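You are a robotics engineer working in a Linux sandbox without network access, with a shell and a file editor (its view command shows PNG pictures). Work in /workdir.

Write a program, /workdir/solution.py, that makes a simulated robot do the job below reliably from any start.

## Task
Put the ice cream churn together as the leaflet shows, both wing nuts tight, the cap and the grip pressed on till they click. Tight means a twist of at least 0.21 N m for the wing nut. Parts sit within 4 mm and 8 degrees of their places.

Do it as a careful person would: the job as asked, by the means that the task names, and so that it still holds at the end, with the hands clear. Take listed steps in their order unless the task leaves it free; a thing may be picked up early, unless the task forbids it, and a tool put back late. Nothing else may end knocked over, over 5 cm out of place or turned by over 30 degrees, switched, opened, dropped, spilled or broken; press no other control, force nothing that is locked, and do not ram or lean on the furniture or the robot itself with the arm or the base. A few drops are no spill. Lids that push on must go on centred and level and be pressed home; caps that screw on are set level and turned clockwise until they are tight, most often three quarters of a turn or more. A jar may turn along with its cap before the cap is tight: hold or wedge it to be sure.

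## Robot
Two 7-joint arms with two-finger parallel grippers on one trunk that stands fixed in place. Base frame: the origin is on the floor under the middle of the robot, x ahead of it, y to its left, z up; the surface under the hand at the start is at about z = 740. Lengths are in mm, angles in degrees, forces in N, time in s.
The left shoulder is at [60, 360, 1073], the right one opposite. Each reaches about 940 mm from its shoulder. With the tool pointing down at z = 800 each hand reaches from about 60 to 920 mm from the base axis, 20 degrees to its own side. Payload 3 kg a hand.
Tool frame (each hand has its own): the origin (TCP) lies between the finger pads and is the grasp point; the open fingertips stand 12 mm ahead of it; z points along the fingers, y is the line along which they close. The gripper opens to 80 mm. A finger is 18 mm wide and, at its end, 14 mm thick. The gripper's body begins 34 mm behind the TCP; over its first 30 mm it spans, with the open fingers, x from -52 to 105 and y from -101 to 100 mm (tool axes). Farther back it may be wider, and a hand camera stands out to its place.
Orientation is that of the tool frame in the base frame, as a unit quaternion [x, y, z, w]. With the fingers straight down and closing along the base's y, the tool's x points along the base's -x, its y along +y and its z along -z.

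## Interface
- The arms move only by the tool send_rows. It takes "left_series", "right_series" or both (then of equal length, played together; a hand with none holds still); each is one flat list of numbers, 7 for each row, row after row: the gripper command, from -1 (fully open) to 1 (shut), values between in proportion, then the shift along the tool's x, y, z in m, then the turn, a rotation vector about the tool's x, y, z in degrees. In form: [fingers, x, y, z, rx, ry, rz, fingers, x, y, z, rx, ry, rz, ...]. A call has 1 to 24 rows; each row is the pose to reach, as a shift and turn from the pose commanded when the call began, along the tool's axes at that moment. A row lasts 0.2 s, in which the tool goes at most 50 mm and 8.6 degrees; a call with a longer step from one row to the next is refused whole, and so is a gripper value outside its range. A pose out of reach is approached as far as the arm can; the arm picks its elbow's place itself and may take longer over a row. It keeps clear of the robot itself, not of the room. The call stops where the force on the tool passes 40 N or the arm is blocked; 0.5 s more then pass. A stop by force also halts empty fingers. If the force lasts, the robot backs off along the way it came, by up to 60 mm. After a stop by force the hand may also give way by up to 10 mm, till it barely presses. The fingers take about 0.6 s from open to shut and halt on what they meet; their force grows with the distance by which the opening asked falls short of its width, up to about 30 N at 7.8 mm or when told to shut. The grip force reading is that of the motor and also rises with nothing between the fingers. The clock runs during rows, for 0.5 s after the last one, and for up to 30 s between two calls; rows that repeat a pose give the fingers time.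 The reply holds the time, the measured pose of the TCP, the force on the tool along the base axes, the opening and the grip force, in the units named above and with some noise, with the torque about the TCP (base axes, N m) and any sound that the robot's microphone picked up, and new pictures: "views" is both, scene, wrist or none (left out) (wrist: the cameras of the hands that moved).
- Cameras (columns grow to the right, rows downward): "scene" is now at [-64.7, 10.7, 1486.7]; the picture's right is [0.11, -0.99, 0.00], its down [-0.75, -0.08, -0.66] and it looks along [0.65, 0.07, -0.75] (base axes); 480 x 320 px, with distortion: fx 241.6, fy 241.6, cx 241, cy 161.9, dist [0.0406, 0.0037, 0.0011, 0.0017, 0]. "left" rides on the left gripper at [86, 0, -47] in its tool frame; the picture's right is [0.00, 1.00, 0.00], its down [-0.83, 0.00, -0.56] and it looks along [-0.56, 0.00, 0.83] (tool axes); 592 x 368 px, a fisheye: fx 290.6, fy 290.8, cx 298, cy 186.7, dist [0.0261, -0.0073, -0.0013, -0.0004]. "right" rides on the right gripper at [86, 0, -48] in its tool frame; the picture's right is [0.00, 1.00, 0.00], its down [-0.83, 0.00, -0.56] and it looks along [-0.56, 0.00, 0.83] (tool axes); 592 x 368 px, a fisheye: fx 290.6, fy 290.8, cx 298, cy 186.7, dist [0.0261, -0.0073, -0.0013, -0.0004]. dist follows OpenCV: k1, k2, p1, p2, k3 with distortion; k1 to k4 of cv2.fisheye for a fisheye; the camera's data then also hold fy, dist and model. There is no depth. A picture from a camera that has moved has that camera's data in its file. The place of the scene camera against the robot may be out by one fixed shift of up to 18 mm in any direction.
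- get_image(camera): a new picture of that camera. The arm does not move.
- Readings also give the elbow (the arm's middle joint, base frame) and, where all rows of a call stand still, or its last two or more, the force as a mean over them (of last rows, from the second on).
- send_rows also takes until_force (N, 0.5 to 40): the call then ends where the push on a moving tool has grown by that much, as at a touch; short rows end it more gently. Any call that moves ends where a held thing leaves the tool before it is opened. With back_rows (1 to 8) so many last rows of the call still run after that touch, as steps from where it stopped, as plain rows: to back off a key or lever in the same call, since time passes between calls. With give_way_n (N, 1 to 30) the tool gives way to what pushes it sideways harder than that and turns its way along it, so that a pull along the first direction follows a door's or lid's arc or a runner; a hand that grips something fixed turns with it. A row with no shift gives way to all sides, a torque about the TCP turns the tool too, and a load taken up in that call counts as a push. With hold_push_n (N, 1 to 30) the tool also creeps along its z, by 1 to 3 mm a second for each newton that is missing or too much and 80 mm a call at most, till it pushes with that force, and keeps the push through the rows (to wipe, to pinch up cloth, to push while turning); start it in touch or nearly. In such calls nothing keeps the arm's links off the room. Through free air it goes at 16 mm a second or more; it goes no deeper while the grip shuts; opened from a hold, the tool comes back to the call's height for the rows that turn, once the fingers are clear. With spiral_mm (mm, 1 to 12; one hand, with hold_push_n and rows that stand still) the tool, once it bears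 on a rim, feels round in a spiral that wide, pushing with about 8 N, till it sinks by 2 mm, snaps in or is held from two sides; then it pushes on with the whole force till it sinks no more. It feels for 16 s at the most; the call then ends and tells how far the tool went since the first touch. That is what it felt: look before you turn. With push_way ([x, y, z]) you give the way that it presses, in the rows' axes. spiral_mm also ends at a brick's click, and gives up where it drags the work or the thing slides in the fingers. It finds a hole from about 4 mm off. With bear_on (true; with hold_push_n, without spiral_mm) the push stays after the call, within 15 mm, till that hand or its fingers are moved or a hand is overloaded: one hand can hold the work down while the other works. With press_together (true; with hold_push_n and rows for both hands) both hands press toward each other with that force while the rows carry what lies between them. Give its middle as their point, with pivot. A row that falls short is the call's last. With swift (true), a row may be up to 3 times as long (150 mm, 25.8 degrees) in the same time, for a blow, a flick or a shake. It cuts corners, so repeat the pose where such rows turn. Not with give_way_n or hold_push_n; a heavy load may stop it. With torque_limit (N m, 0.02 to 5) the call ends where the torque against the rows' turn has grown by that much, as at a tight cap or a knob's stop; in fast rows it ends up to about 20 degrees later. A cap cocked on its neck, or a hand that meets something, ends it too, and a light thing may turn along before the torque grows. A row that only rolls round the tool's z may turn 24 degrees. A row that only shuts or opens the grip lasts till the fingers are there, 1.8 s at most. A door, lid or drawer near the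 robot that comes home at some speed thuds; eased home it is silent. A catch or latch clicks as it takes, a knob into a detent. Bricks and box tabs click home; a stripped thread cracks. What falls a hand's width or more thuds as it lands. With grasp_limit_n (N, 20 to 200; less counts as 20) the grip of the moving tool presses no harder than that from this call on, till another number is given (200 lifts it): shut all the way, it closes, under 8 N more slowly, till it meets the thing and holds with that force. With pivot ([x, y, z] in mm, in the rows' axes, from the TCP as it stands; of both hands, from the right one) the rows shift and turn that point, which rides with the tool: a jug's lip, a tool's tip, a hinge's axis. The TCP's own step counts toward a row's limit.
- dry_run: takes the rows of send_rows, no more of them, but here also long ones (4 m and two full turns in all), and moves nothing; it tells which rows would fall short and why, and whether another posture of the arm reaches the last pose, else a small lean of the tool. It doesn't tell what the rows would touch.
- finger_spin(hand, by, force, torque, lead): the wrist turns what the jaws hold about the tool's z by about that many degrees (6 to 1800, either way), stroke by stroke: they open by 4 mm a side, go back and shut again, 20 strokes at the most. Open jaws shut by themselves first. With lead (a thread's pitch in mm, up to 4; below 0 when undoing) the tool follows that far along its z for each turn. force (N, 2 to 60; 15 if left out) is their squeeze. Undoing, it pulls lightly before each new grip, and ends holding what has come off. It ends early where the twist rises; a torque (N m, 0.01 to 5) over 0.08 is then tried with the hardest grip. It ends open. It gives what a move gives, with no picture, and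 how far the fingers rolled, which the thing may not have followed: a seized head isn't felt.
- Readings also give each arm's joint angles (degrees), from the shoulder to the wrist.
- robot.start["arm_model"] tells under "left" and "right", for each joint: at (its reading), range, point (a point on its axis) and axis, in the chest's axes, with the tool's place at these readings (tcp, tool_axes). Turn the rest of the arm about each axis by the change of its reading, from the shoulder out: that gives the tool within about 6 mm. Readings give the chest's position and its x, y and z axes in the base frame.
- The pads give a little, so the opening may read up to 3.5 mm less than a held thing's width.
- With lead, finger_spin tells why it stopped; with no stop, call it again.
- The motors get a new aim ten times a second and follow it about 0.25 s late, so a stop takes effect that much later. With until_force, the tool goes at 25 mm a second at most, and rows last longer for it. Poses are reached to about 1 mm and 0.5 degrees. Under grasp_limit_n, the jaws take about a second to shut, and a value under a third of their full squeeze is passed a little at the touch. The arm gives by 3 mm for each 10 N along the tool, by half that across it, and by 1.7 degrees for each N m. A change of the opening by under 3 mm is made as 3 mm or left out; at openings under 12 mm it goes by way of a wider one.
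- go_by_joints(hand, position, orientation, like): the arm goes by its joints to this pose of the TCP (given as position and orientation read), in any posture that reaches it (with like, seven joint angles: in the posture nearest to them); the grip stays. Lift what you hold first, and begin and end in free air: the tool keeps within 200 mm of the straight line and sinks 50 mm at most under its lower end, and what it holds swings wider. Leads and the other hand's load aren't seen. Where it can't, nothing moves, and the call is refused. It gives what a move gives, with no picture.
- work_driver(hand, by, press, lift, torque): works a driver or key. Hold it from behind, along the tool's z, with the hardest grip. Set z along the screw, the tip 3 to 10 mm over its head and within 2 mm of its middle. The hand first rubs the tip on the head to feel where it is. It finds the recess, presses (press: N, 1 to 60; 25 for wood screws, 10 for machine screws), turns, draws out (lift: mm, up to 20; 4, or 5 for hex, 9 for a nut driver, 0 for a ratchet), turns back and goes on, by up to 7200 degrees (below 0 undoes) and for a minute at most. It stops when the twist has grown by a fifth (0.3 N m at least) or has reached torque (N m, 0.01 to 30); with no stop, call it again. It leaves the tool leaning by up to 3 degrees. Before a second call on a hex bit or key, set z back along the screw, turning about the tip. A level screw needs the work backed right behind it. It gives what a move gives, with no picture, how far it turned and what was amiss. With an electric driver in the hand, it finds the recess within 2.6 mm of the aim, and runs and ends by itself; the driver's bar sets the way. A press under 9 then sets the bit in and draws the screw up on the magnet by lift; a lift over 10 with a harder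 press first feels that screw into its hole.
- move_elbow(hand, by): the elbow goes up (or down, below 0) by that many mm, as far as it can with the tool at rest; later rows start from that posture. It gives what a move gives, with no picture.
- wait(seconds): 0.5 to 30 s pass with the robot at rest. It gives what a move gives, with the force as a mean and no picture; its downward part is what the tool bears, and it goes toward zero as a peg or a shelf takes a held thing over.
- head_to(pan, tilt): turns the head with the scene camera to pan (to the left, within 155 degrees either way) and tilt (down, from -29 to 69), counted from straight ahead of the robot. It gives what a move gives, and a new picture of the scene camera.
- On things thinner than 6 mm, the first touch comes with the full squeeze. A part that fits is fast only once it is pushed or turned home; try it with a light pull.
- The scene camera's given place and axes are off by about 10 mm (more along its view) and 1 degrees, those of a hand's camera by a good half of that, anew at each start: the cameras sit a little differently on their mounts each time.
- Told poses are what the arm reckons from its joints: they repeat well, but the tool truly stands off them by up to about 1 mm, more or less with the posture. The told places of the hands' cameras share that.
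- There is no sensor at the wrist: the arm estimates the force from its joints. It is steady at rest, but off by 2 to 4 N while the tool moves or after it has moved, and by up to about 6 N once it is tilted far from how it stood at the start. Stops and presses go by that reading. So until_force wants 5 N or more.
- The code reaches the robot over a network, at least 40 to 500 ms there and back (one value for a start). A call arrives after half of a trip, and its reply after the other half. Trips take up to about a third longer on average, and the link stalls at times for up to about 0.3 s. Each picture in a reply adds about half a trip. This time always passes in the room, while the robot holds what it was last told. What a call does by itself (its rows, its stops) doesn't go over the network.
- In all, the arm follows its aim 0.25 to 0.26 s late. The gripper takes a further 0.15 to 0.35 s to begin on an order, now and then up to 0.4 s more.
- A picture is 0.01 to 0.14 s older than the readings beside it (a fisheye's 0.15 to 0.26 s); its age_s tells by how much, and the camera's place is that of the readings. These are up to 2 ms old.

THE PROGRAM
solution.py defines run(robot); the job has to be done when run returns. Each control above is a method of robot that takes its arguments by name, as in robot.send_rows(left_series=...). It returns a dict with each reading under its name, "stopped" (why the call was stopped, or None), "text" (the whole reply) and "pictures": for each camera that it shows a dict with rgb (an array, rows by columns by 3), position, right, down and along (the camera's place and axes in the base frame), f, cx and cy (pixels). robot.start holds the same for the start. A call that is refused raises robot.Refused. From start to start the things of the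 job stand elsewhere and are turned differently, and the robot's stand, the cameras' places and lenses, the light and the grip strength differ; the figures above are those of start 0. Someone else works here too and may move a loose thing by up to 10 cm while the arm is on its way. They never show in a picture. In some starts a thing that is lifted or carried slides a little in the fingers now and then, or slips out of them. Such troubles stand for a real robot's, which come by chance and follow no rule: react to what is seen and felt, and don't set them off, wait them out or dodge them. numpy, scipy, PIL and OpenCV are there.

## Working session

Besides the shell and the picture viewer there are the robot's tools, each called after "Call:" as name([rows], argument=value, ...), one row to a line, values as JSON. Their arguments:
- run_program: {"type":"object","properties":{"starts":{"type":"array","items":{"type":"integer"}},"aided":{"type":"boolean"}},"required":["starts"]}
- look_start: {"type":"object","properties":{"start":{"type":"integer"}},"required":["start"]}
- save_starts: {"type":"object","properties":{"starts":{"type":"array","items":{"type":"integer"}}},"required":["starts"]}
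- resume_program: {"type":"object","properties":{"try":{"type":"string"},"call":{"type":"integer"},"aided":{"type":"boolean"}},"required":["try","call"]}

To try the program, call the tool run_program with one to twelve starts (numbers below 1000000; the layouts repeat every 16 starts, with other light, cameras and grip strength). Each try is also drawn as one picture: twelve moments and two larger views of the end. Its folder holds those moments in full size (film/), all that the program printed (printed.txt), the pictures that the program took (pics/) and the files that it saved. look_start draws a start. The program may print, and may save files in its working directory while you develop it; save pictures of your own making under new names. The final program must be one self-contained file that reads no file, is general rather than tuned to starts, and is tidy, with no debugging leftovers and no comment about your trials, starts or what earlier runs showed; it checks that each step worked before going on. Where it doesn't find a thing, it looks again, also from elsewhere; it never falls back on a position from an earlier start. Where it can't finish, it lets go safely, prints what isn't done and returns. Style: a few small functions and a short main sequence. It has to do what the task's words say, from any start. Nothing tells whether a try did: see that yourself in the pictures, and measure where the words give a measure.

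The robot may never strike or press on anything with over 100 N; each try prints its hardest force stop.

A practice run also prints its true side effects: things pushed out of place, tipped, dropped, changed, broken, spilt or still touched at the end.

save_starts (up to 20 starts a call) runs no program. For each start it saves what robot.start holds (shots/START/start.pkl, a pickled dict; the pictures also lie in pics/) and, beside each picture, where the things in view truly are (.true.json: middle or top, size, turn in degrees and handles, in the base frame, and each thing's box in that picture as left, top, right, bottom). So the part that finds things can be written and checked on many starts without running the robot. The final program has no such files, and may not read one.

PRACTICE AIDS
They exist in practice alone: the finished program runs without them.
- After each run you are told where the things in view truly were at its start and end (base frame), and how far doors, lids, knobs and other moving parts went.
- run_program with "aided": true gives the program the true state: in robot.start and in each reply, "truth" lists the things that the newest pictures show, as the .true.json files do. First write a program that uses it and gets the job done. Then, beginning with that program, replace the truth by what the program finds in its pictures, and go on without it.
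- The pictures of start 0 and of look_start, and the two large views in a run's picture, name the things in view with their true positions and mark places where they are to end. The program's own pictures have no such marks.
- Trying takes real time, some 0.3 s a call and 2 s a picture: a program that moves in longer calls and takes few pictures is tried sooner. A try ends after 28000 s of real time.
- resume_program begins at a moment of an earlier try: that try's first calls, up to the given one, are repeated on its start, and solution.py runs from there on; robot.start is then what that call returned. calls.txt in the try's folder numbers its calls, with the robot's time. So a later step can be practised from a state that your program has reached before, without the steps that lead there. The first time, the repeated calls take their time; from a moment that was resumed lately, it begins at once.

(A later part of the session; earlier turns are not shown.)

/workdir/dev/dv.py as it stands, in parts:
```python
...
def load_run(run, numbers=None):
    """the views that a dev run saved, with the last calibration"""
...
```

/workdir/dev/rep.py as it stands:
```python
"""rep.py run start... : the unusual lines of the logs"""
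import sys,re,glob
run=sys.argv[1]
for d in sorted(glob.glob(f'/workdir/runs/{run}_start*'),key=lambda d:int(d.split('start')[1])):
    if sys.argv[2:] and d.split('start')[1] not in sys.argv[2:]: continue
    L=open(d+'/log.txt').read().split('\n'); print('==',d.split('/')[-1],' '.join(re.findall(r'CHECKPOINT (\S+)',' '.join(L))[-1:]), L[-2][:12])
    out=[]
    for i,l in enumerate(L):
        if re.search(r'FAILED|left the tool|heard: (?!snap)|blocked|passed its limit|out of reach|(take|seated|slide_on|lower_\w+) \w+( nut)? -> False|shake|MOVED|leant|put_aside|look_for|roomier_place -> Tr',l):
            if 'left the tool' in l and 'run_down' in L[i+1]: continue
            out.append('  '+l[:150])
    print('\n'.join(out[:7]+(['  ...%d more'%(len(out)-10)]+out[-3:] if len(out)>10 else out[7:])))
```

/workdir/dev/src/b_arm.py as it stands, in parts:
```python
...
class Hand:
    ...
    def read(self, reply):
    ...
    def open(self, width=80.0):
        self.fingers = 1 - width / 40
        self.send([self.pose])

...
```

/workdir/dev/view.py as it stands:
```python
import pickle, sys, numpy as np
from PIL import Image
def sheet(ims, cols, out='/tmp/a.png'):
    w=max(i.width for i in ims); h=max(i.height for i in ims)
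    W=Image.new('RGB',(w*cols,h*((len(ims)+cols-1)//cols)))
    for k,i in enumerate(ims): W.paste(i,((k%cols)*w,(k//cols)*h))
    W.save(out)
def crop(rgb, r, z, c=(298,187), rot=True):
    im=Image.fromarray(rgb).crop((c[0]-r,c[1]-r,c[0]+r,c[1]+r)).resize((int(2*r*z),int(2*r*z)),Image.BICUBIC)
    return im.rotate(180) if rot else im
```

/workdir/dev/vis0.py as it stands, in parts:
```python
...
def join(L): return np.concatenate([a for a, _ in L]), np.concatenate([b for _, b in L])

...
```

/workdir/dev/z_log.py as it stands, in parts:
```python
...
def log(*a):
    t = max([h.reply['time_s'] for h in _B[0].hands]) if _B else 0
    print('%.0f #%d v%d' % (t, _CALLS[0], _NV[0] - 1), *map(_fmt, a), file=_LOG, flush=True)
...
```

Call:
run_program(starts=[83,89,99,105,64,65,66,68,69,70,71,72])

```text
start 83: the program ran to its end; ended at 2211 s after 1092 calls; force stops 0; side effects: none; picture: runs/045_start83/film.png
truly, at the start (base frame, mm): churn tub middle [715.0, 212.0, 822.0], turned -85.0 degrees; cream can middle [914.0, 255.0, 792.0], turned 168.0 degrees; churn dasher middle [795.0, 524.0, 824.0], turned -131.0 degrees; can lid middle [597.0, 453.0, 752.0], turned -2.0 degrees; churn yoke middle [571.0, -283.0, 746.0], turned -103.0 degrees; bearing bush middle [807.0, 385.0, 750.0], turned 95.0 degrees; churn crank middle [602.0, -90.0, 759.0], turned -58.0 degrees; wing nut middle [871.0, 73.0, 746.0], turned -127.0 degrees; wing nut middle [591.0, 96.0, 746.0], turned 73.0 degrees; shaft cap middle [877.0, -294.0, 748.0], turned 47.0 degrees; crank grip middle [705.0, -204.0, 752.0], turned 143.0 degrees
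truly, at the end (base frame, mm): churn tub middle [723.0, 274.0, 822.0], turned -97.0 degrees; cream can middle [724.0, 275.0, 806.0], turned -116.0 degrees; can lid middle [724.0, 275.0, 865.0], turned -39.0 degrees; churn yoke middle [723.0, 275.0, 886.0], turned 83.0 degrees; bearing bush middle [724.0, 275.0, 890.0], turned 98.0 degrees; churn crank middle [720.0, 248.0, 918.0], turned -99.0 degrees; wing nut middle [712.0, 180.0, 902.0], turned -143.0 degrees; wing nut middle [735.0, 368.0, 902.0], turned -54.0 degrees; shaft cap middle [724.0, 276.0, 927.0], turned -170.0 degrees; crank grip middle [715.0, 218.0, 926.0], turned 119.0 degrees

start 89: the program ran to its end; ended at 2116 s after 1017 calls; force stops 0; side effects: none; picture: runs/045_start89/film.png
truly, at the start (base frame, mm): churn tub middle [650.0, 118.0, 822.0], turned 174.0 degrees; cream can middle [802.0, 343.0, 792.0], turned 148.0 degrees; churn dasher middle [749.0, 546.0, 824.0], turned 98.0 degrees; can lid middle [493.0, 422.0, 752.0], turned 53.0 degrees; churn yoke middle [457.0, -1.0, 746.0], turned 109.0 degrees; bearing bush middle [849.0, 134.0, 750.0], turned -8.0 degrees; churn crank middle [699.0, -128.0, 759.0], turned -20.0 degrees; wing nut middle [747.0, -40.0, 746.0], turned 147.0 degrees; wing nut middle [840.0, 0.0, 746.0], turned 84.0 degrees; shaft cap middle [776.0, -223.0, 748.0], turned -24.0 degrees; crank grip middle [604.0, -215.0, 752.0], turned -100.0 degrees
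truly, at the end (base frame, mm): churn tub middle [632.0, 104.0, 822.0], turned 125.0 degrees; cream can middle [633.0, 103.0, 806.0], turned 57.0 degrees; can lid middle [633.0, 103.0, 865.0], turned -39.0 degrees; churn yoke middle [633.0, 104.0, 886.0], turned 125.0 degrees; bearing bush middle [633.0, 103.0, 890.0], turned -61.0 degrees; churn crank middle [609.0, 116.0, 918.0], turned 152.0 degrees; wing nut middle [686.0, 26.0, 902.0], turned 162.0 degrees; wing nut middle [578.0, 182.0, 902.0], turned -126.0 degrees; shaft cap middle [634.0, 103.0, 928.0], turned 43.0 degrees; crank grip middle [607.0, 145.0, 912.0], turned 97.0 degrees
Stopped: the grip was not found. Not done: grip

start 99: the program ran to its end; ended at 1400 s after 683 calls; force stops 0; side effects: none; picture: runs/045_start99/film.png
truly, at the start (base frame, mm): churn tub middle [715.0, 212.0, 822.0], turned -85.0 degrees; cream can middle [914.0, 255.0, 792.0], turned 168.0 degrees; churn dasher middle [795.0, 524.0, 824.0], turned -131.0 degrees; can lid middle [597.0, 453.0, 752.0], turned -2.0 degrees; churn yoke middle [571.0, -283.0, 746.0], turned -103.0 degrees; bearing bush middle [807.0, 385.0, 750.0], turned 95.0 degrees; churn crank middle [602.0, -90.0, 759.0], turned -58.0 degrees; wing nut middle [871.0, 73.0, 746.0], turned -127.0 degrees; wing nut middle [591.0, 96.0, 746.0], turned 73.0 degrees; shaft cap middle [877.0, -294.0, 748.0], turned 47.0 degrees; crank grip middle [705.0, -204.0, 752.0], turned 143.0 degrees
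truly, at the end (base frame, mm): churn tub middle [723.0, 276.0, 822.0], turned -94.0 degrees; cream can middle [724.0, 276.0, 806.0], turned -148.0 degrees; can lid middle [724.0, 277.0, 865.0], turned -35.0 degrees; churn yoke middle [724.0, 276.0, 886.0], turned -94.0 degrees; bearing bush middle [724.0, 277.0, 890.0], turned 114.0 degrees; churn crank middle [722.0, 249.0, 919.0], turned -95.0 degrees; wing nut middle [716.0, 181.0, 902.0], turned -144.0 degrees; wing nut middle [730.0, 371.0, 902.0], turned -118.0 degrees; shaft cap middle [724.0, 277.0, 927.0], turned 168.0 degrees; crank grip middle [719.0, 219.0, 927.0], turned 118.0 degrees

start 105: the program ran to its end; ended at 1336 s after 666 calls; force stops 0; side effects: none; picture: runs/045_start105/film.png
truly, at the start (base frame, mm): churn tub middle [650.0, 118.0, 822.0], turned 174.0 degrees; cream can middle [802.0, 343.0, 792.0], turned 148.0 degrees; churn dasher middle [749.0, 546.0, 824.0], turned 98.0 degrees; can lid middle [493.0, 422.0, 752.0], turned 53.0 degrees; churn yoke middle [457.0, -1.0, 746.0], turned 109.0 degrees; bearing bush middle [849.0, 134.0, 750.0], turned -8.0 degrees; churn crank middle [699.0, -128.0, 759.0], turned -20.0 degrees; wing nut middle [747.0, -40.0, 746.0], turned 147.0 degrees; wing nut middle [840.0, 0.0, 746.0], turned 84.0 degrees; shaft cap middle [776.0, -223.0, 748.0], turned -24.0 degrees; crank grip middle [604.0, -215.0, 752.0], turned -100.0 degrees
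truly, at the end (base frame, mm): churn tub middle [601.0, 166.0, 822.0], turned -171.0 degrees; cream can middle [602.0, 166.0, 806.0], turned 129.0 degrees; churn dasher middle [603.0, 167.0, 842.0], turned 100.0 degrees; can lid middle [602.0, 166.0, 865.0], turned 31.0 degrees; churn yoke middle [602.0, 167.0, 886.0], turned -171.0 degrees; bearing bush middle [602.0, 167.0, 890.0], turned -143.0 degrees; churn crank middle [575.0, 162.0, 919.0], turned -170.0 degrees; wing nut middle [695.0, 181.0, 902.0], turned 54.0 degrees; wing nut middle [508.0, 150.0, 902.0], turned -68.0 degrees; shaft cap middle [603.0, 167.0, 927.0], turned 16.0 degrees; crank grip middle [545.0, 157.0, 927.0], turned -49.0 degrees

start 64: the program ran to its end; ended at 1319 s after 640 calls; force stops 0; side effects: none; picture: runs/045_start64/film.png
truly, at the start (base frame, mm): churn tub middle [581.0, 138.0, 822.0], turned -175.0 degrees; cream can middle [766.0, 237.0, 792.0], turned 77.0 degrees; churn dasher middle [804.0, 447.0, 824.0], turned 100.0 degrees; can lid middle [521.0, 292.0, 752.0], turned -179.0 degrees; churn yoke middle [448.0, -64.0, 746.0], turned 175.0 degrees; bearing bush middle [465.0, 409.0, 750.0], turned -143.0 degrees; churn crank middle [624.0, -41.0, 759.0], turned 174.0 degrees; wing nut middle [777.0, 139.0, 746.0], turned -74.0 degrees; wing nut middle [475.0, -147.0, 746.0], turned 52.0 degrees; shaft cap middle [664.0, -198.0, 748.0], turned 162.0 degrees; crank grip middle [757.0, -4.0, 752.0], turned -120.0 degrees
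truly, at the end (base frame, mm): churn tub middle [581.0, 136.0, 822.0], turned -178.0 degrees; cream can middle [582.0, 136.0, 806.0], turned 11.0 degrees; can lid middle [582.0, 135.0, 865.0], turned -176.0 degrees; churn yoke middle [581.0, 135.0, 886.0], turned -178.0 degrees; bearing bush middle [581.0, 135.0, 890.0], turned 153.0 degrees; churn crank middle [554.0, 135.0, 919.0], turned -180.0 degrees; wing nut middle [486.0, 132.0, 902.0], turned 112.0 degrees; wing nut middle [676.0, 139.0, 902.0], turned -173.0 degrees; shaft cap middle [582.0, 135.0, 927.0], turned -170.0 degrees; crank grip middle [524.0, 134.0, 927.0], turned -79.0 degrees

start 65: the program ran to its end; ended at 1458 s after 770 calls; force stops 0; side effects: none; picture: runs/045_start65/film.png
truly, at the start (base frame, mm): churn tub middle [626.0, 102.0, 822.0], turned -90.0 degrees; cream can middle [689.0, 321.0, 792.0], turned -168.0 degrees; churn dasher middle [775.0, 468.0, 824.0], turned -63.0 degrees; can lid middle [525.0, 304.0, 752.0], turned 95.0 degrees; churn yoke middle [502.0, -129.0, 746.0], turned -45.0 degrees; bearing bush middle [475.0, 156.0, 750.0], turned -13.0 degrees; churn crank middle [614.0, -287.0, 759.0], turned -11.0 degrees; wing nut middle [766.0, -139.0, 746.0], turned 83.0 degrees; wing nut middle [715.0, -74.0, 746.0], turned 106.0 degrees; shaft cap middle [727.0, -225.0, 748.0], turned -30.0 degrees; crank grip middle [870.0, -275.0, 752.0], turned 155.0 degrees; leaflet middle [904.0, 175.0, 873.0], turned -86.0 degrees
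truly, at the end (base frame, mm): churn tub middle [631.0, 94.0, 822.0], turned -88.0 degrees; cream can middle [631.0, 93.0, 806.0], turned -169.0 degrees; can lid middle [631.0, 93.0, 865.0], turned 96.0 degrees; churn yoke middle [630.0, 93.0, 886.0], turned -88.0 degrees; bearing bush middle [631.0, 93.0, 890.0], turned -13.0 degrees; churn crank middle [633.0, 65.0, 918.0], turned -88.0 degrees; wing nut middle [635.0, -1.0, 902.0], turned -76.0 degrees; wing nut middle [627.0, 189.0, 902.0], turned 39.0 degrees; shaft cap middle [631.0, 93.0, 927.0], turned 4.0 degrees; crank grip middle [634.0, 34.0, 926.0], turned 89.0 degrees

start 66: the program ran to its end; ended at 1210 s after 615 calls; force stops 0; side effects: none; picture: runs/045_start66/film.png
truly, at the start (base frame, mm): churn tub middle [521.0, 21.0, 822.0], turned -177.0 degrees; cream can middle [735.0, 110.0, 792.0], turned 38.0 degrees; churn dasher middle [760.0, 244.0, 824.0], turned -149.0 degrees; can lid middle [558.0, 226.0, 752.0], turned 131.0 degrees; churn yoke middle [650.0, -247.0, 746.0], turned -85.0 degrees; bearing bush middle [730.0, 350.0, 750.0], turned 133.0 degrees; churn crank middle [772.0, -140.0, 759.0], turned -21.0 degrees; wing nut middle [470.0, -187.0, 746.0], turned -46.0 degrees; wing nut middle [732.0, -209.0, 746.0], turned -126.0 degrees; shaft cap middle [763.0, -29.0, 748.0], turned -14.0 degrees; crank grip middle [579.0, -239.0, 752.0], turned 157.0 degrees; leaflet middle [946.0, 35.0, 873.0], turned -91.0 degrees
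truly, at the end (base frame, mm): churn tub middle [520.0, 24.0, 822.0], turned -176.0 degrees; cream can middle [521.0, 24.0, 806.0], turned 15.0 degrees; churn dasher middle [520.0, 24.0, 842.0], turned -176.0 degrees; can lid middle [521.0, 24.0, 865.0], turned 137.0 degrees; churn yoke middle [519.0, 23.0, 886.0], turned -175.0 degrees; bearing bush middle [520.0, 24.0, 890.0], turned 67.0 degrees; churn crank middle [492.0, 22.0, 919.0], turned -176.0 degrees; wing nut middle [614.0, 31.0, 902.0], turned -169.0 degrees; wing nut middle [425.0, 17.0, 902.0], turned -50.0 degrees; shaft cap middle [520.0, 24.0, 927.0], turned 79.0 degrees; crank grip middle [462.0, 20.0, 927.0], turned -22.0 degrees

start 68: the program ran to its end; ended at 139 s after 61 calls; force stops 0; side effects: none; picture: runs/045_start68/film.png
truly, at the start (base frame, mm): churn tub middle [560.0, 19.0, 822.0], turned -115.0 degrees; cream can middle [923.0, 302.0, 792.0], turned 103.0 degrees; churn dasher middle [805.0, 345.0, 824.0], turned 84.0 degrees; can lid middle [587.0, 356.0, 752.0], turned -158.0 degrees; churn yoke middle [554.0, -264.0, 746.0], turned 88.0 degrees; bearing bush middle [708.0, 206.0, 750.0], turned 32.0 degrees; churn crank middle [746.0, 110.0, 759.0], turned 113.0 degrees; wing nut middle [771.0, -367.0, 746.0], turned -66.0 degrees; wing nut middle [610.0, -364.0, 746.0], turned -89.0 degrees; shaft cap middle [672.0, -223.0, 748.0], turned -47.0 degrees; crank grip middle [849.0, -73.0, 752.0], turned -108.0 degrees
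truly, at the end (base frame, mm): churn tub middle [560.0, 19.0, 822.0], turned -115.0 degrees; cream can middle [923.0, 302.0, 792.0], turned 103.0 degrees; churn dasher middle [805.0, 345.0, 824.0], turned 84.0 degrees; can lid middle [587.0, 356.0, 752.0], turned -158.0 degrees; churn yoke middle [554.0, -264.0, 746.0], turned 88.0 degrees; bearing bush middle [708.0, 206.0, 750.0], turned 32.0 degrees; churn crank middle [746.0, 110.0, 759.0], turned 113.0 degrees; wing nut middle [771.0, -367.0, 746.0], turned -66.0 degrees; wing nut middle [610.0, -364.0, 746.0], turned -89.0 degrees; shaft cap middle [672.0, -223.0, 748.0], turned -47.0 degrees; crank grip middle [849.0, -73.0, 752.0], turned -108.0 degrees
Stopped: the tub was not found. Not done: can, dasher, lid, yoke, wing nut, wing nut, bush, crank, cap, grip

start 69: the program ran to its end; ended at 2051 s after 955 calls; force stops 1, the hardest at 40 N; side effects: none; picture: runs/045_start69/film.png
truly, at the start (base frame, mm): churn tub middle [560.0, 68.0, 822.0], turned -88.0 degrees; cream can middle [748.0, 197.0, 792.0], turned -3.0 degrees; churn dasher middle [867.0, 331.0, 824.0], turned -150.0 degrees; can lid middle [490.0, 276.0, 752.0], turned 122.0 degrees; churn yoke middle [788.0, -437.0, 746.0], turned -12.0 degrees; bearing bush middle [787.0, -29.0, 750.0], turned 160.0 degrees; churn crank middle [761.0, -174.0, 759.0], turned 87.0 degrees; wing nut middle [704.0, 86.0, 746.0], turned 6.0 degrees; wing nut middle [544.0, -86.0, 746.0], turned 0.0 degrees; shaft cap middle [825.0, -256.0, 748.0], turned 11.0 degrees; crank grip middle [720.0, -274.0, 752.0], turned 37.0 degrees
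truly, at the end (base frame, mm): churn tub middle [562.0, 89.0, 822.0], turned -97.0 degrees; cream can middle [562.0, 89.0, 806.0], turned -70.0 degrees; can lid middle [562.0, 90.0, 865.0], turned 84.0 degrees; churn yoke middle [561.0, 89.0, 886.0], turned 83.0 degrees; bearing bush middle [561.0, 90.0, 890.0], turned -151.0 degrees; churn crank middle [558.0, 62.0, 918.0], turned -96.0 degrees; wing nut middle [550.0, -6.0, 902.0], turned 40.0 degrees; wing nut middle [574.0, 183.0, 902.0], turned 125.0 degrees; shaft cap middle [561.0, 90.0, 927.0], turned 36.0 degrees; crank grip middle [555.0, 32.0, 927.0], turned -90.0 degrees

start 70: the program ran to its end; ended at 959 s after 364 calls; force stops 0; side effects: none; picture: runs/045_start70/film.png
truly, at the start (base frame, mm): churn tub middle [624.0, -81.0, 822.0], turned -90.0 degrees; cream can middle [609.0, 250.0, 792.0], turned -107.0 degrees; churn dasher middle [840.0, 271.0, 824.0], turned -176.0 degrees; can lid middle [574.0, 378.0, 752.0], turned 38.0 degrees; churn yoke middle [426.0, -297.0, 746.0], turned -131.0 degrees; bearing bush middle [531.0, 140.0, 750.0], turned -84.0 degrees; churn crank middle [621.0, -243.0, 759.0], turned -152.0 degrees; wing nut middle [432.0, 98.0, 746.0], turned 45.0 degrees; wing nut middle [697.0, -267.0, 746.0], turned 63.0 degrees; shaft cap middle [503.0, 3.0, 748.0], turned 18.0 degrees; crank grip middle [732.0, -395.0, 752.0], turned 5.0 degrees
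truly, at the end (base frame, mm): churn tub middle [624.0, -81.0, 822.0], turned -90.0 degrees; cream can middle [728.0, 35.0, 780.0], turned -129.0 degrees; churn dasher middle [840.0, 271.0, 824.0], turned -176.0 degrees; can lid middle [574.0, 378.0, 752.0], turned 38.0 degrees; churn yoke middle [426.0, -297.0, 746.0], turned -131.0 degrees; bearing bush middle [531.0, 140.0, 750.0], turned -84.0 degrees; churn crank middle [621.0, -243.0, 759.0], turned -152.0 degrees; wing nut middle [432.0, 98.0, 746.0], turned 45.0 degrees; wing nut middle [697.0, -267.0, 746.0], turned 63.0 degrees; shaft cap middle [503.0, 3.0, 748.0], turned 18.0 degrees; crank grip middle [732.0, -395.0, 752.0], turned 5.0 degrees
Stopped: the can could not be taken. Not done: can, dasher, lid, yoke, wing nut, wing nut, bush, crank, cap, grip

start 71: the program ran to its end; ended at 1351 s after 709 calls; force stops 0; side effects: none; picture: runs/045_start71/film.png
truly, at the start (base frame, mm): churn tub middle [560.0, 122.0, 822.0], turned -177.0 degrees; cream can middle [700.0, 349.0, 792.0], turned 118.0 degrees; churn dasher middle [705.0, 480.0, 824.0], turned 21.0 degrees; can lid middle [355.0, 263.0, 752.0], turned -59.0 degrees; churn yoke middle [612.0, -139.0, 746.0], turned 173.0 degrees; bearing bush middle [444.0, 504.0, 750.0], turned -44.0 degrees; churn crank middle [369.0, 109.0, 759.0], turned -45.0 degrees; wing nut middle [771.0, -240.0, 746.0], turned 78.0 degrees; wing nut middle [657.0, -246.0, 746.0], turned -44.0 degrees; shaft cap middle [760.0, -72.0, 748.0], turned -19.0 degrees; crank grip middle [531.0, -19.0, 752.0], turned 3.0 degrees; rock salt packet middle [950.0, -320.0, 825.0], turned -99.0 degrees
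truly, at the end (base frame, mm): churn tub middle [561.0, 126.0, 822.0], turned -177.0 degrees; cream can middle [562.0, 125.0, 806.0], turned 111.0 degrees; can lid middle [562.0, 125.0, 865.0], turned -82.0 degrees; churn yoke middle [562.0, 126.0, 886.0], turned -177.0 degrees; bearing bush middle [562.0, 126.0, 890.0], turned -106.0 degrees; churn crank middle [535.0, 125.0, 918.0], turned -178.0 degrees; wing nut middle [656.0, 130.0, 902.0], turned 32.0 degrees; wing nut middle [466.0, 121.0, 902.0], turned -169.0 degrees; shaft cap middle [563.0, 125.0, 927.0], turned 14.0 degrees; crank grip middle [504.0, 124.0, 927.0], turned -78.0 degrees

start 72: the program ran to its end; ended at 1415 s after 636 calls; force stops 0; side effects: none; picture: runs/045_start72/film.png
truly, at the start (base frame, mm): churn tub middle [620.0, 97.0, 822.0], turned -21.0 degrees; cream can middle [583.0, 334.0, 792.0], turned 68.0 degrees; churn dasher middle [361.0, 236.0, 824.0], turned -21.0 degrees; can lid middle [789.0, 432.0, 752.0], turned -140.0 degrees; churn yoke middle [495.0, -103.0, 746.0], turned -164.0 degrees; bearing bush middle [385.0, 332.0, 750.0], turned -90.0 degrees; churn crank middle [554.0, -232.0, 759.0], turned 72.0 degrees; wing nut middle [445.0, 205.0, 746.0], turned 139.0 degrees; wing nut middle [664.0, -118.0, 746.0], turned -98.0 degrees; shaft cap middle [854.0, -246.0, 748.0], turned -28.0 degrees; crank grip middle [654.0, -180.0, 752.0], turned 36.0 degrees; leaflet middle [890.0, 114.0, 873.0], turned -85.0 degrees
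truly, at the end (base frame, mm): churn tub middle [616.0, 96.0, 822.0], turned -22.0 degrees; cream can middle [615.0, 97.0, 806.0], turned 44.0 degrees; can lid middle [614.0, 97.0, 865.0], turned -160.0 degrees; churn yoke middle [616.0, 97.0, 886.0], turned 158.0 degrees; bearing bush middle [615.0, 97.0, 890.0], turned -111.0 degrees; churn crank middle [642.0, 86.0, 918.0], turned -20.0 degrees; wing nut middle [704.0, 61.0, 902.0], turned -166.0 degrees; wing nut middle [528.0, 132.0, 902.0], turned 22.0 degrees; shaft cap middle [615.0, 96.0, 928.0], turned 10.0 degrees; crank grip middle [670.0, 75.0, 926.0], turned -113.0 degrees
```

```bash
cd /workdir/dev; python3 rep.py 045 | grep -v 'arm is stretched' | cut -c1-140; python3 sv.py 330 4 '045_68/0' 1 2 3 4 5 6 7 8 9 10 11
```

```text
== 045_start64 grip7 1310 #635 v1
  101 #37 v15 take can -> False w 16.60
  106 #39 v16 take can -> False w 16.60
== 045_start65 grip7 1444 #764 v1
  94 #38 v15 take can -> False w 16.20
  98 #40 v16 take can -> False w 16.20
  169 #78 v30    > send_rows in row 7 (left hand): the held thing left the tool  F [1.2 0.  0.1] z 950.60
  173 #78 v30 sight FAILED the dasher slipped out of the fingers
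  173 #78 v30 place FAILED the dasher slipped out of the fingers
  182 #83 v33 seated left -> False
  203 #92 v37 look_for -> None <774.0 409.3 741.9 y18.1 l0.0>
  ...2 more
  455 #205 v73 place FAILED the wing nut slipped out of the fingers
  470 #210 v75 seated left -> False
  490 #219 v79 look_for -> None <762.0 -137.9 748.8 y87.0 l100.0>
== 045_start66 grip7 1200 #610 v1

== 045_start68  87 #40 v16  
== 045_start69 grip7 2040 #949 v2
  307 #142 v50    > send_rows in row 9 (right hand): the held thing left the tool  F [ 0.3 -0.8  1.2] z 797.60
  311 #142 v50 sight FAILED the yoke slipped out of the fingers
  311 #142 v50 place FAILED the yoke slipped out of the fingers
  327 #148 v53 seated left -> False
  349 #157 v57 look_for -> None <782.9 -354.0 739.3 y0.8 l0.0>
  470 #204 v72 take wing nut -> False w 46.20
  485 #214 v76    > send_rows in row 20 (left hand): the held thing left the tool  F [-1.4  1.2 -1.5] z 788.40
  ...33 more
  1856 #862 v259 seated left -> False
  1878 #871 v263 look_for -> None <615.7 -37.9 752.5 y-138.1 l90.0>
  1978 #911 v276    > send_rows in row 1 (right hand): the force on the tool passed its limit at 40 N (the readings are from after the  F [0
== 045_start70 survey 951 #359 v13
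  108 #43 v17    > send_rows in row 17 (left hand): the held thing left the tool  F [-0.3 -1.3  0.8] z 950.50
  113 #43 v17 sight FAILED the can slipped out of the fingers
  113 #43 v17 place FAILED the can slipped out of the fingers
  129 #49 v20 seated right -> False
  236 #89 v34 look_for -> None <994.2 613.3 780.0 y-141.9 l90.0>
  ...28 more
  951 #359 v136 look_for -> None <861.0 775.5 780.0 y38.1 l90.0>
  951 #359 v136 place FAILED the can could not be taken
== 045_start71 grip7 1343 #704 v1
  736 #364 v102 sight FAILED the wing nut slid in the fingers
  736 #364 v102 place FAILED the wing nut slid in the fingers
  750 #370 v103 put_aside left -> None
  1259 #656 v172 slide_on FAILED the grip slid in the fingers
  1259 #656 v172 place FAILED the grip slid in the fingers
  1275 #663 v173 put_aside left -> None
== 045_start72 grip7 1404 #631 v1
  1315 #583 v149 take grip -> False w 36.60
== 045_start83 grip7 2202 #1087 v
  114 #43 v17    > send_rows in row 7 (left hand): the held thing left the tool  F [ 0.1  1.6 -0.8] z 900.80
  117 #43 v17 sight FAILED the can slipped out of the fingers
  117 #43 v17 place FAILED the can slipped out of the fingers
  127 #48 v20 seated left -> False
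  148 #57 v24 look_for -> None <874.6 270.6 740.0 y-1.8 l0.0>
  388 #168 v63 sight FAILED the yoke slid in the fingers
  388 #168 v63 place FAILED the yoke slid in the fingers
  ...40 more
  1508 #725 v190 seated left -> False
  1530 #734 v194 look_for -> None <690.0 28.3 747.1 y27.8 l100.0>
  2078 #1022 v263 take grip -> False w 38.00
== 045_start89 cap10 2110 #1012 v
  395 #175 v60 take wing nut -> False w 45.80
  969 #506 v127 churn MOVED <626.2 102.0 740.0 y144.9 l0.0> <634.2 114.5 740.3 y139.4 l0.0>
  989 #514 v129 churn MOVED <603.1 96.5 740.0 y138.7 l0.0> <631.9 103.2 740.4 y124.5 l0.0>
  1211 #634 v165 take grip -> False w 36.60
  1249 #657 v172    > send_rows in row 4 (left hand): the force on the tool changed by as much as was asked heard: pop F [0.5 0.8 1.5] z 965
  1287 #662 v172 slide_on left -> False off -9.47 -3.35 24.2 [ 2.  -0.6  5.7]
  1345 #681 v175 slide_on left -> False off -2.14 -3.01 27.2 [0.3 0.8 5.8]
  ...32 more
  2110 #1012 v292 find FAILED the grip was not found
  2110 #1012 v292 look_for FAILED the grip was not found
== 045_start99 grip7 1391 #678 v1
  114 #39 v15 take can -> False w 15.80
  130 #42 v16 take can -> False w 15.80
  504 #195 v65 take wing nut -> False w 43.60
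== 045_start105 grip7 1324 #660 v1
  416 #176 v60 take wing nut -> False w 33.80
  1006 #494 v122 churn MOVED <621.8 192.2 740.0 y178.2 l0.0> <624.8 167.5 740.2 y-170.2 l0.0>
```

View /tmp/a.png

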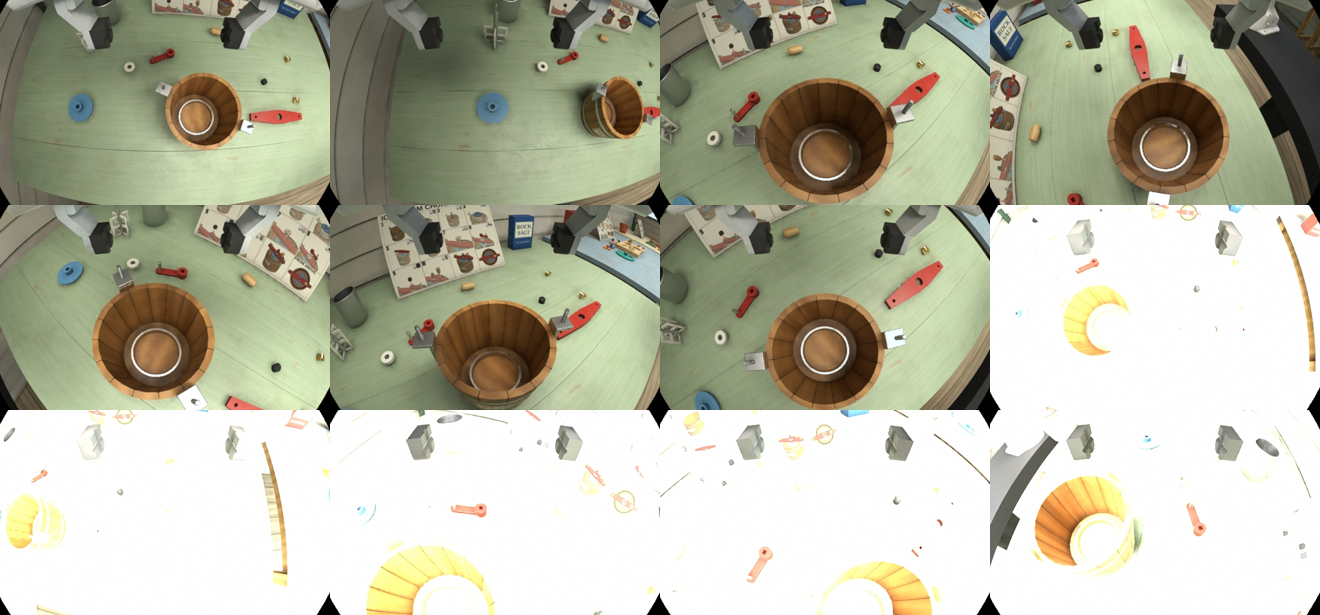

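```bash
cd /workdir/dev; ls ../runs/045_start68/pics | head -8; cat ../runs/045_start68/pics/000_right.json | head -c 600; python3 - <<'E'
from dv import *
ims=[Image.open(f'/workdir/runs/045_start68/pics/000_{n}.png').convert('RGB').resize((440,280)) for n in ('scene','left','right')]
V,H,b=load_run('045_start68',{12,14,16}); ims+=[Image.fromarray(v.rgb).resize((440,280)) for v in V.values()]
sheet(ims,3)
print()
for d in sorted(glob.glob('/workdir/runs/0[34]*_start*')):
    fs=sorted(glob.glob(d+'/v*.pkl'))
    if len(fs)<10: continue
    out=[]
    for k in (0,7):
        v=pickle.load(open(fs[k],'rb')); im=cv2.imdecode(v['pic']['rgb'],1); out.append((int(np.median(im[...,1])),round(float((im.max(2)>252).mean()),2)))
    if max(o[0] for o in out)>190 or min(o[0] for o in out)<95: print(d[14:],out)
E
```

```text
000_left.json
000_left.png
000_right.json
000_right.png
000_scene.json
000_scene.png
003_left.json
003_left.png
{"position": [480.8, -284.2, 1159.5], "right": [0.0026, 1.0, -0.0016], "down": [0.8273, -0.0012, 0.5619], "along": [0.5619, -0.0028, -0.8273], "f": 290.6, "cx": 298.0, "cy": 186.7, "fy": 290.8, "dist": [0.0261, -0.0073, -0.0013, -0.0004], "model": "fisheye", "age_s": 0.167}
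036_start41 [(142, 0.0), (191, 0.0)]
045_start68 [(148, 0.0), (255, 0.94)]
```

View /tmp/a.png

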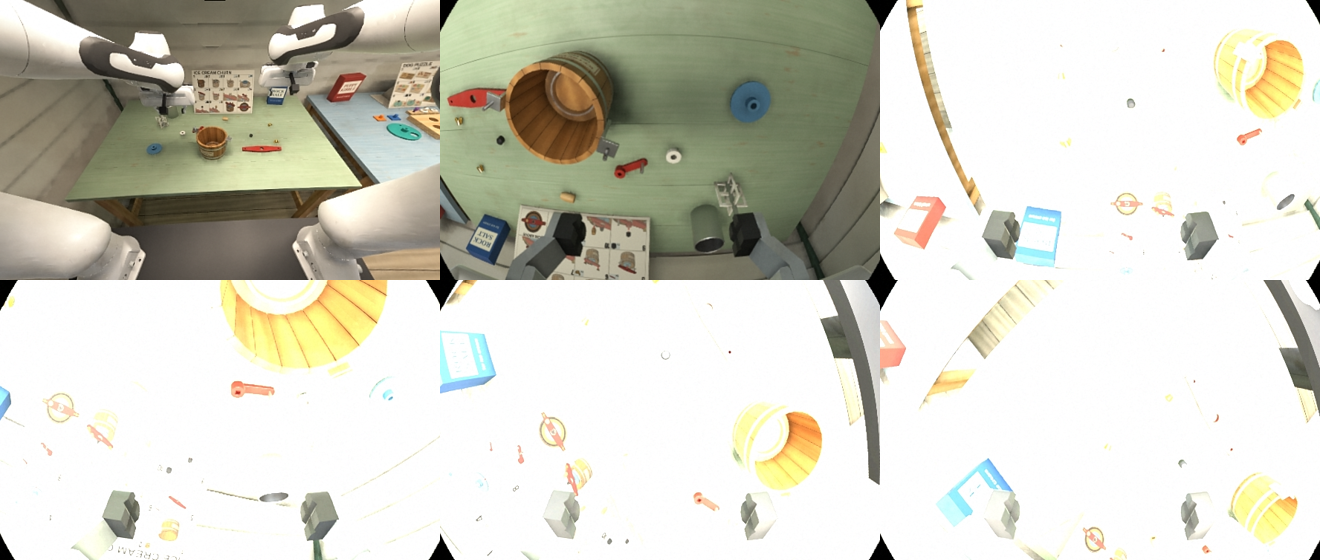

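Call:
save_starts(starts=[1000,1001,1002,1003,1004,1005,1006,1007,1008,1009,1010,1011,1012,1013,1014,1015,1016,1017,1018,1019])

```text
shots/1000: start.pkl, pics/000_scene.true.json, pics/000_right.true.json, pics/000_left.true.json
shots/1001: start.pkl, pics/000_scene.true.json, pics/000_right.true.json, pics/000_left.true.json
shots/1002: start.pkl, pics/000_scene.true.json, pics/000_right.true.json, pics/000_left.true.json
shots/1003: start.pkl, pics/000_scene.true.json, pics/000_right.true.json, pics/000_left.true.json
shots/1004: start.pkl, pics/000_scene.true.json, pics/000_right.true.json, pics/000_left.true.json
shots/1005: start.pkl, pics/000_scene.true.json, pics/000_right.true.json, pics/000_left.true.json
shots/1006: start.pkl, pics/000_scene.true.json, pics/000_right.true.json, pics/000_left.true.json
shots/1007: start.pkl, pics/000_scene.true.json, pics/000_right.true.json, pics/000_left.true.json
shots/1008: start.pkl, pics/000_scene.true.json, pics/000_right.true.json, pics/000_left.true.json
shots/1009: start.pkl, pics/000_scene.true.json, pics/000_right.true.json, pics/000_left.true.json
shots/1010: start.pkl, pics/000_scene.true.json, pics/000_right.true.json, pics/000_left.true.json
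shots/1011: start.pkl, pics/000_scene.true.json, pics/000_right.true.json, pics/000_left.true.json
shots/1012: start.pkl, pics/000_scene.true.json, pics/000_right.true.json, pics/000_left.true.json
shots/1013: start.pkl, pics/000_scene.true.json, pics/000_right.true.json, pics/000_left.true.json
shots/1014: start.pkl, pics/000_scene.true.json, pics/000_right.true.json, pics/000_left.true.json
shots/1015: start.pkl, pics/000_scene.true.json, pics/000_right.true.json, pics/000_left.true.json
shots/1016: start.pkl, pics/000_scene.true.json, pics/000_right.true.json, pics/000_left.true.json
shots/1017: start.pkl, pics/000_scene.true.json, pics/000_right.true.json, pics/000_left.true.json
shots/1018: start.pkl, pics/000_scene.true.json, pics/000_right.true.json, pics/000_left.true.json
shots/1019: start.pkl, pics/000_scene.true.json, pics/000_right.true.json, pics/000_left.true.json
```

```bash
cd /workdir/dev; f(){ grep -v 'arm is stretched' ../runs/045_start$1/log.txt | sed -n "$2" | cut -c1-${3:-150}; }; f 64 '3,12p'; echo; f 70 '3,200p' | grep -v -E 'measure_load|seated|approach|find ->' | head -42
```

```text
72 #30 v13 plan can <766.2 238.9 739.4 y-22.8 l0.0> (Tr(left yp[-55.   0.] w3 goal<581.2 139.6 754.0 y-54.7 l0.0>) c20 True)
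96 #34 v14 find_again can -> True <766.5 236.1 739.2 y-22.8 l0.0>
101 #37 v15 approach can -> False <766.5 236.1 739.2 y-22.8 l0.0>
101 #37 v15 take can -> False w 16.60
101 #37 v15 plan can <766.5 236.1 739.2 y-22.8 l0.0> (Tr(left yp[-55.  -0.] w3 goal<581.2 139.6 754.0 y-84.7 l0.0>) c24 True)
106 #39 v16 find_again can -> False <741.3 304.7 739.4 y-22.8 l0.0>
106 #39 v16 approach can -> False <741.3 304.7 739.4 y-22.8 l0.0>
106 #39 v16 take can -> False w 16.60
106 #39 v16 plan can <741.3 304.7 739.4 y-22.8 l0.0> (Tr(left yp[-55.   0.] w3 goal<581.2 139.6 754.0 y-84.7 l0.0>) c24 True)
112 #41 v17 find_again can -> True <741.5 304.4 739.2 y-22.8 l0.0>

76 #32 v13 plan can <607.8 250.1 741.1 y-0.1 l0.0> (Tr(left yp[-45.   0.] w3 goal<622.8 -81.3 754.0 y0.1 l0.0>) c26 True)
96 #35 v14 find_again can -> True <608.7 249.8 739.0 y-0.1 l0.0>
106 #40 v16 shut 4.30
108 #42 v17 take can -> True w 4.30
108 #43 v17    > send_rows in row 17 (left hand): the held thing left the tool  F [-0.3 -1.3  0.8] z 950.50
113 #43 v17 sight FAILED the can slipped out of the fingers
113 #43 v17 place FAILED the can slipped out of the fingers
129 #49 v20 inspect right can -> False <620.0 -83.2 754.1 y-90.1 l2.1> tub <622.8 -81.4 740.0 y-90.2 l0.0>
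236 #89 v34 look_for -> None <994.2 613.3 780.0 y-141.9 l90.0>
236 #89 v34 plan can <994.2 613.3 780.0 y-141.9 l90.0> (None False)
236 #89 v34 place FAILED the can could not be taken
249 #94 v37 inspect right can -> False <622.7 -83.9 755.8 y-89.8 l1.7> tub <622.8 -81.5 740.3 y-89.8 l0.0>
356 #134 v51 look_for -> None <859.5 774.0 779.9 y38.1 l90.0>
356 #134 v51 plan can <859.5 774.0 779.9 y38.1 l90.0> (None False)
356 #134 v51 place FAILED the can could not be taken
369 #139 v54 inspect right can -> False <615.6 -83.8 757.4 y-89.9 l4.4> tub <622.7 -81.5 740.3 y-89.9 l0.0>
476 #179 v68 find FAILED the can was not found
476 #179 v68 look_for FAILED the can was not found
488 #184 v71 inspect right can -> False <621.9 -83.5 759.0 y-90.0 l1.2> tub <622.8 -81.5 740.3 y-90.0 l0.0>
595 #224 v85 find FAILED the can was not found
595 #224 v85 look_for FAILED the can was not found
607 #229 v88 inspect right can -> False <621.1 -82.6 755.8 y-89.8 l1.1> tub <622.7 -81.4 740.1 y-89.8 l0.0>
714 #269 v102 look_for -> None <993.3 612.8 780.0 y-142.0 l90.0>
714 #269 v102 plan can <993.3 612.8 780.0 y-142.0 l90.0> (None False)
714 #269 v102 place FAILED the can could not be taken
726 #274 v105 inspect right can -> False <620.5 -82.2 755.6 y-89.8 l0.9> tub <622.7 -81.5 740.3 y-89.8 l0.0>
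834 #314 v119 look_for -> None <853.0 -791.6 780.0 y139.3 l90.0>
834 #314 v119 plan can <853.0 -791.6 780.0 y139.3 l90.0> (None False)
834 #314 v119 place FAILED the can could not be taken
846 #319 v122 inspect right can -> False <621.6 -82.6 754.8 y-89.8 l0.6> tub <622.7 -81.5 740.4 y-89.8 l0.0>
951 #359 v136 look_for -> None <861.0 775.5 780.0 y38.1 l90.0>
951 #359 v136 plan can <861.0 775.5 780.0 y38.1 l90.0> (None False)
951 #359 v136 place FAILED the can could not be taken
```

```bash
cd /workdir/dev; python3 - <<'E'
from dv import *
out=[]
for s in range(1000,1020):
    st=pickle.load(open(f'/workdir/shots/{s}/start.pkl','rb'))
    out.append((s,*[int(np.percentile(st['pictures'][c]['rgb'][...,1],70)) for c in ('left','right')]))
print(out)
V,H,b=load_run('045_start70',set(range(17,35)))
ims=[Image.fromarray(V[k].rgb).rotate(180).resize((440,273)) for k in (18,21,22,23,24,25)]
sheet(ims,3)
E
```

```text
[(1000, 113, 151), (1001, 131, 151), (1002, 136, 149), (1003, 126, 147), (1004, 155, 172), (1005, 137, 207), (1006, 140, 166), (1007, 121, 152), (1008, 120, 157), (1009, 175, 189), (1010, 235, 228), (1011, 158, 153), (1012, 129, 141), (1013, 167, 178), (1014, 124, 152), (1015, 122, 152), (1016, 153, 152), (1017, 143, 146), (1018, 121, 152), (1019, 115, 156)]
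```

View /tmp/a.png

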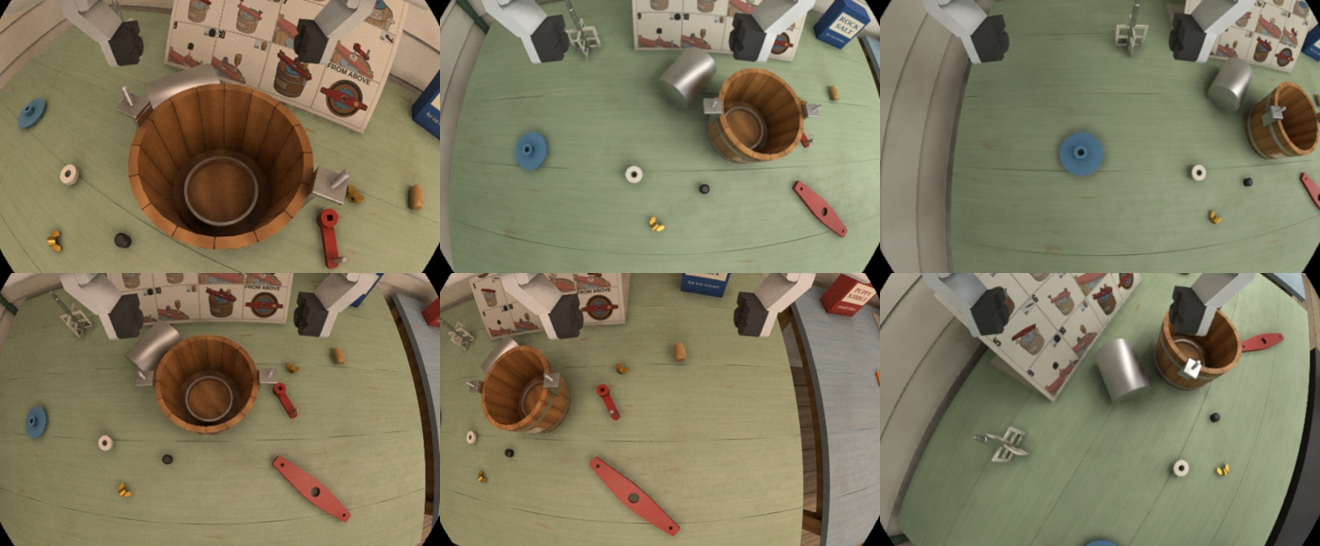

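```bash
cd /workdir/dev; python3 - <<'E'
import glob,re,collections
c=collections.defaultdict(list); n=0
for d in sorted(glob.glob('/workdir/runs/0[34]*_start*/log.txt')):
    r=int(d.split('/')[3][:3])
    if r<33 or r in (35,37,39,43): continue
    n+=1; L=open(d).read().split('\n')
    for i,l in enumerate(L):
        m=re.search(r'place FAILED the (.*) slipped',l)
        if m:
            nx=next((q for q in L[i+1:] if 'look_for' in q),''); z=re.search(r'z (\d+)\.',' '.join(L[i-2:i]))
            t=re.search(r' l(\d+)\.',nx); c[m.group(1)].append((t.group(1) if t else 'X'))
print(n,'runs')
for k,v in c.items(): print(k,len(v),dict(collections.Counter(v)))
from dv import *
ims=[Image.open(f'/workdir/shots/{s}/pics/000_{n}.png').convert('RGB').resize((440,273)) for s,n in ((1010,'left'),(1010,'right'),(1005,'right'))]
sheet(ims,3)
E
grep -v 'arm is stretched' ../runs/045_start89/log.txt | sed -n '/CHECKPOINT cap/,$p' | grep -v -E 'measure_load|approach|find ->|find_again|shut' | head -48 | cut -c1-175
```

```text
43 runs
can 4 {'0': 3, '90': 1}
dasher 2 {'90': 1, '0': 1}
wing nut 16 {'100': 14, '0': 2}
grip 8 {'90': 7, '0': 1}
yoke 3 {'0': 3}
lid 2 {'0': 2}
bush 1 {'0': 1}
crank 1 {'0': 1}
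1164 #614 v159 CHECKPOINT cap10 real 1962
1164 #614 v159 plan grip <601.7 -234.7 752.4 y170.6 l90.0> (Tr(left yp[-150.  -60.] w25 goal<549.7 -175.0 741.5 y120.0 l10.0>) c179 False)
1193 #626 v163 take grip -> True w 23.70
1206 #632 v164 set_down left -> None
1206 #632 v164 plan grip <558.9 -168.5 740.0 y120.1 l0.0> (Tr(left yp[-40.   0.] w25 goal<599.6 151.0 907.1 y155.1 l0.0>) c1 True)
1211 #634 v165 take grip -> False w 36.60
1211 #634 v165 plan grip <549.8 -177.3 739.6 y120.1 l0.0> (Tr(left yp[-40.  -0.] w25 goal<599.6 151.0 907.1 y125.1 l0.0>) c3 True)
1225 #643 v169 take grip -> True w 24.50
1240 #650 v172 sight left crank -> <599.0 149.9 907.3 y124.9 l1.0> tub <632.0 102.5 740.0 y124.7 l0.0>
1246 #654 v172 steer left -> None off 0.28 -0.03 30.8 [ 1.4  0.  -1.3]
1246 #655 v172    > send_rows in row 6 (left hand): the force on the tool changed by as much as was asked  F [ 1.2 -0.4  0. ] z 966.30
1249 #657 v172    > send_rows in row 4 (left hand): the force on the tool changed by as much as was asked heard: pop F [0.5 0.8 1.5] z 965.70
1251 #659 v172    > send_rows in row 3 (left hand): the force on the tool changed by as much as was asked  F [0.3 1.1 2.1] z 965.10
1253 #660 v172    > send_rows  the left tool went since the first touch: [-4.7, -2.3, -2.2] F [-0.6  0.7  7.2] z 963.10
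1269 #661 v172    > send_rows in row 4 (left hand): the force on the tool changed by as much as was asked  F [-0.2 -0.5  2.7] z 964.10
1271 #662 v172    > send_rows  the left tool went since the first touch: [-5.3, -2.1, -1.0] F [ 2.  -0.6  5.7] z 963.20
1287 #662 v172 slide_on left -> False off -9.47 -3.35 24.2 [ 2.  -0.6  5.7]
1297 #669 v175 sight left crank -> <599.1 150.0 907.2 y124.8 l1.0> tub <632.0 102.6 739.9 y124.6 l0.0>
1304 #673 v175 steer left -> None off -0.46 0.28 31.2 [ 1.2 -0.2 -1.8]
1304 #674 v175    > send_rows in row 4 (left hand): the force on the tool changed by as much as was asked  F [ 0.9  0.1 -0.3] z 965.50
1307 #676 v175    > send_rows in row 4 (left hand): the force on the tool changed by as much as was asked  F [-0.2  0.7  2.5] z 965.20
1309 #678 v175    > send_rows in row 4 (left hand): the force on the tool changed by as much as was asked  F [0.6 0.5 2.3] z 965.10
1311 #679 v175    > send_rows  the left tool went since the first touch: [-1.8, -1.0, -2.7] F [ 2.4 -1.7  4.3] z 962.10
1327 #680 v175    > send_rows in row 4 (left hand): the force on the tool changed by as much as was asked  F [ 2. -1.  2.] z 963.10
1329 #681 v175    > send_rows  the left tool went since the first touch: [-0.3, -2.8, -0.8] F [0.3 0.8 5.8] z 962.20
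1345 #681 v175 slide_on left -> False off -2.14 -3.01 27.2 [0.3 0.8 5.8]
1349 #684 v176 sight FAILED the grip slid in the fingers
1349 #684 v176 place FAILED the grip slid in the fingers
1360 #689 v177    > send_rows in row 13 (left hand): the force on the tool changed by as much as was asked  F [ 0.9  1.5 -0.5] z 771.40
1365 #691 v177 set_down left -> None
1365 #691 v177 put_aside left -> None
1365 #691 v177 plan grip <671.0 354.9 740.0 y34.5 l0.0> (Tr(left yp[-40.   0.] w25 goal<599.1 150.0 907.2 y4.8 l0.0>) c30 True)
1381 #700 v181 take grip -> True w 24.30
1395 #707 v184 sight left crank -> <598.9 150.1 907.3 y4.9 l1.0> tub <631.9 102.6 740.0 y124.6 l0.0>
1400 #711 v184 steer left -> None off 0.15 0.69 30.8 [ 0.8 -0.5 -1.4]
1400 #712 v184    > send_rows in row 19 (left hand): the force on the tool changed by as much as was asked  F [ 0.  -0.1  0.3] z 947.40
1406 #714 v184    > send_rows in row 5 (left hand): the force on the tool changed by as much as was asked  F [ 0.8 -0.2  2.2] z 946.50
1409 #716 v184    > send_rows in row 5 (left hand): the force on the tool changed by as much as was asked  F [1.6 0.5 2.1] z 946.10
1410 #717 v184    > send_rows  the left tool went since the first touch: [-2.0, 1.4, -0.6] F [-0.5  0.3  8.1] z 945.50
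1427 #718 v184    > send_rows in row 5 (left hand): the force on the tool changed by as much as was asked  F [ 0.5 -0.3  3.4] z 946.40
1429 #719 v184    > send_rows  the left tool went since the first touch: [0.0, 3.0, -0.5] F [ 0.1 -1.4  4.5] z 945.70
1446 #719 v184 slide_on left -> False off 0.04 4.32 7.5 [ 0.1 -1.4  4.5]
1456 #726 v187 sight left crank -> <598.9 149.9 907.2 y5.0 l1.0> tub <632.0 102.6 739.9 y124.8 l0.0>
1462 #730 v187 steer left -> None off -0.14 0.02 30.7 [ 0.5 -0.8 -1.2]
1462 #731 v187    > send_rows in row 16 (left hand): the force on the tool changed by as much as was asked  F [ 1.  -1.8  0.3] z 947.10
1468 #733 v187    > send_rows in row 4 (left hand): the force on the tool changed by as much as was asked  F [-0.1 -0.6  2.3] z 945.70
1470 #735 v187    > send_rows in row 6 (left hand): the force on the tool changed by as much as was asked  F [-0.7  0.1  3.8] z 945.30
1472 #736 v187    > send_rows in row 4 (left hand): it sank and bears again, or is held from two sides the left tool went since the first touch: [4.6, -1.9, -22.5] F [ 0.8 -0.
```

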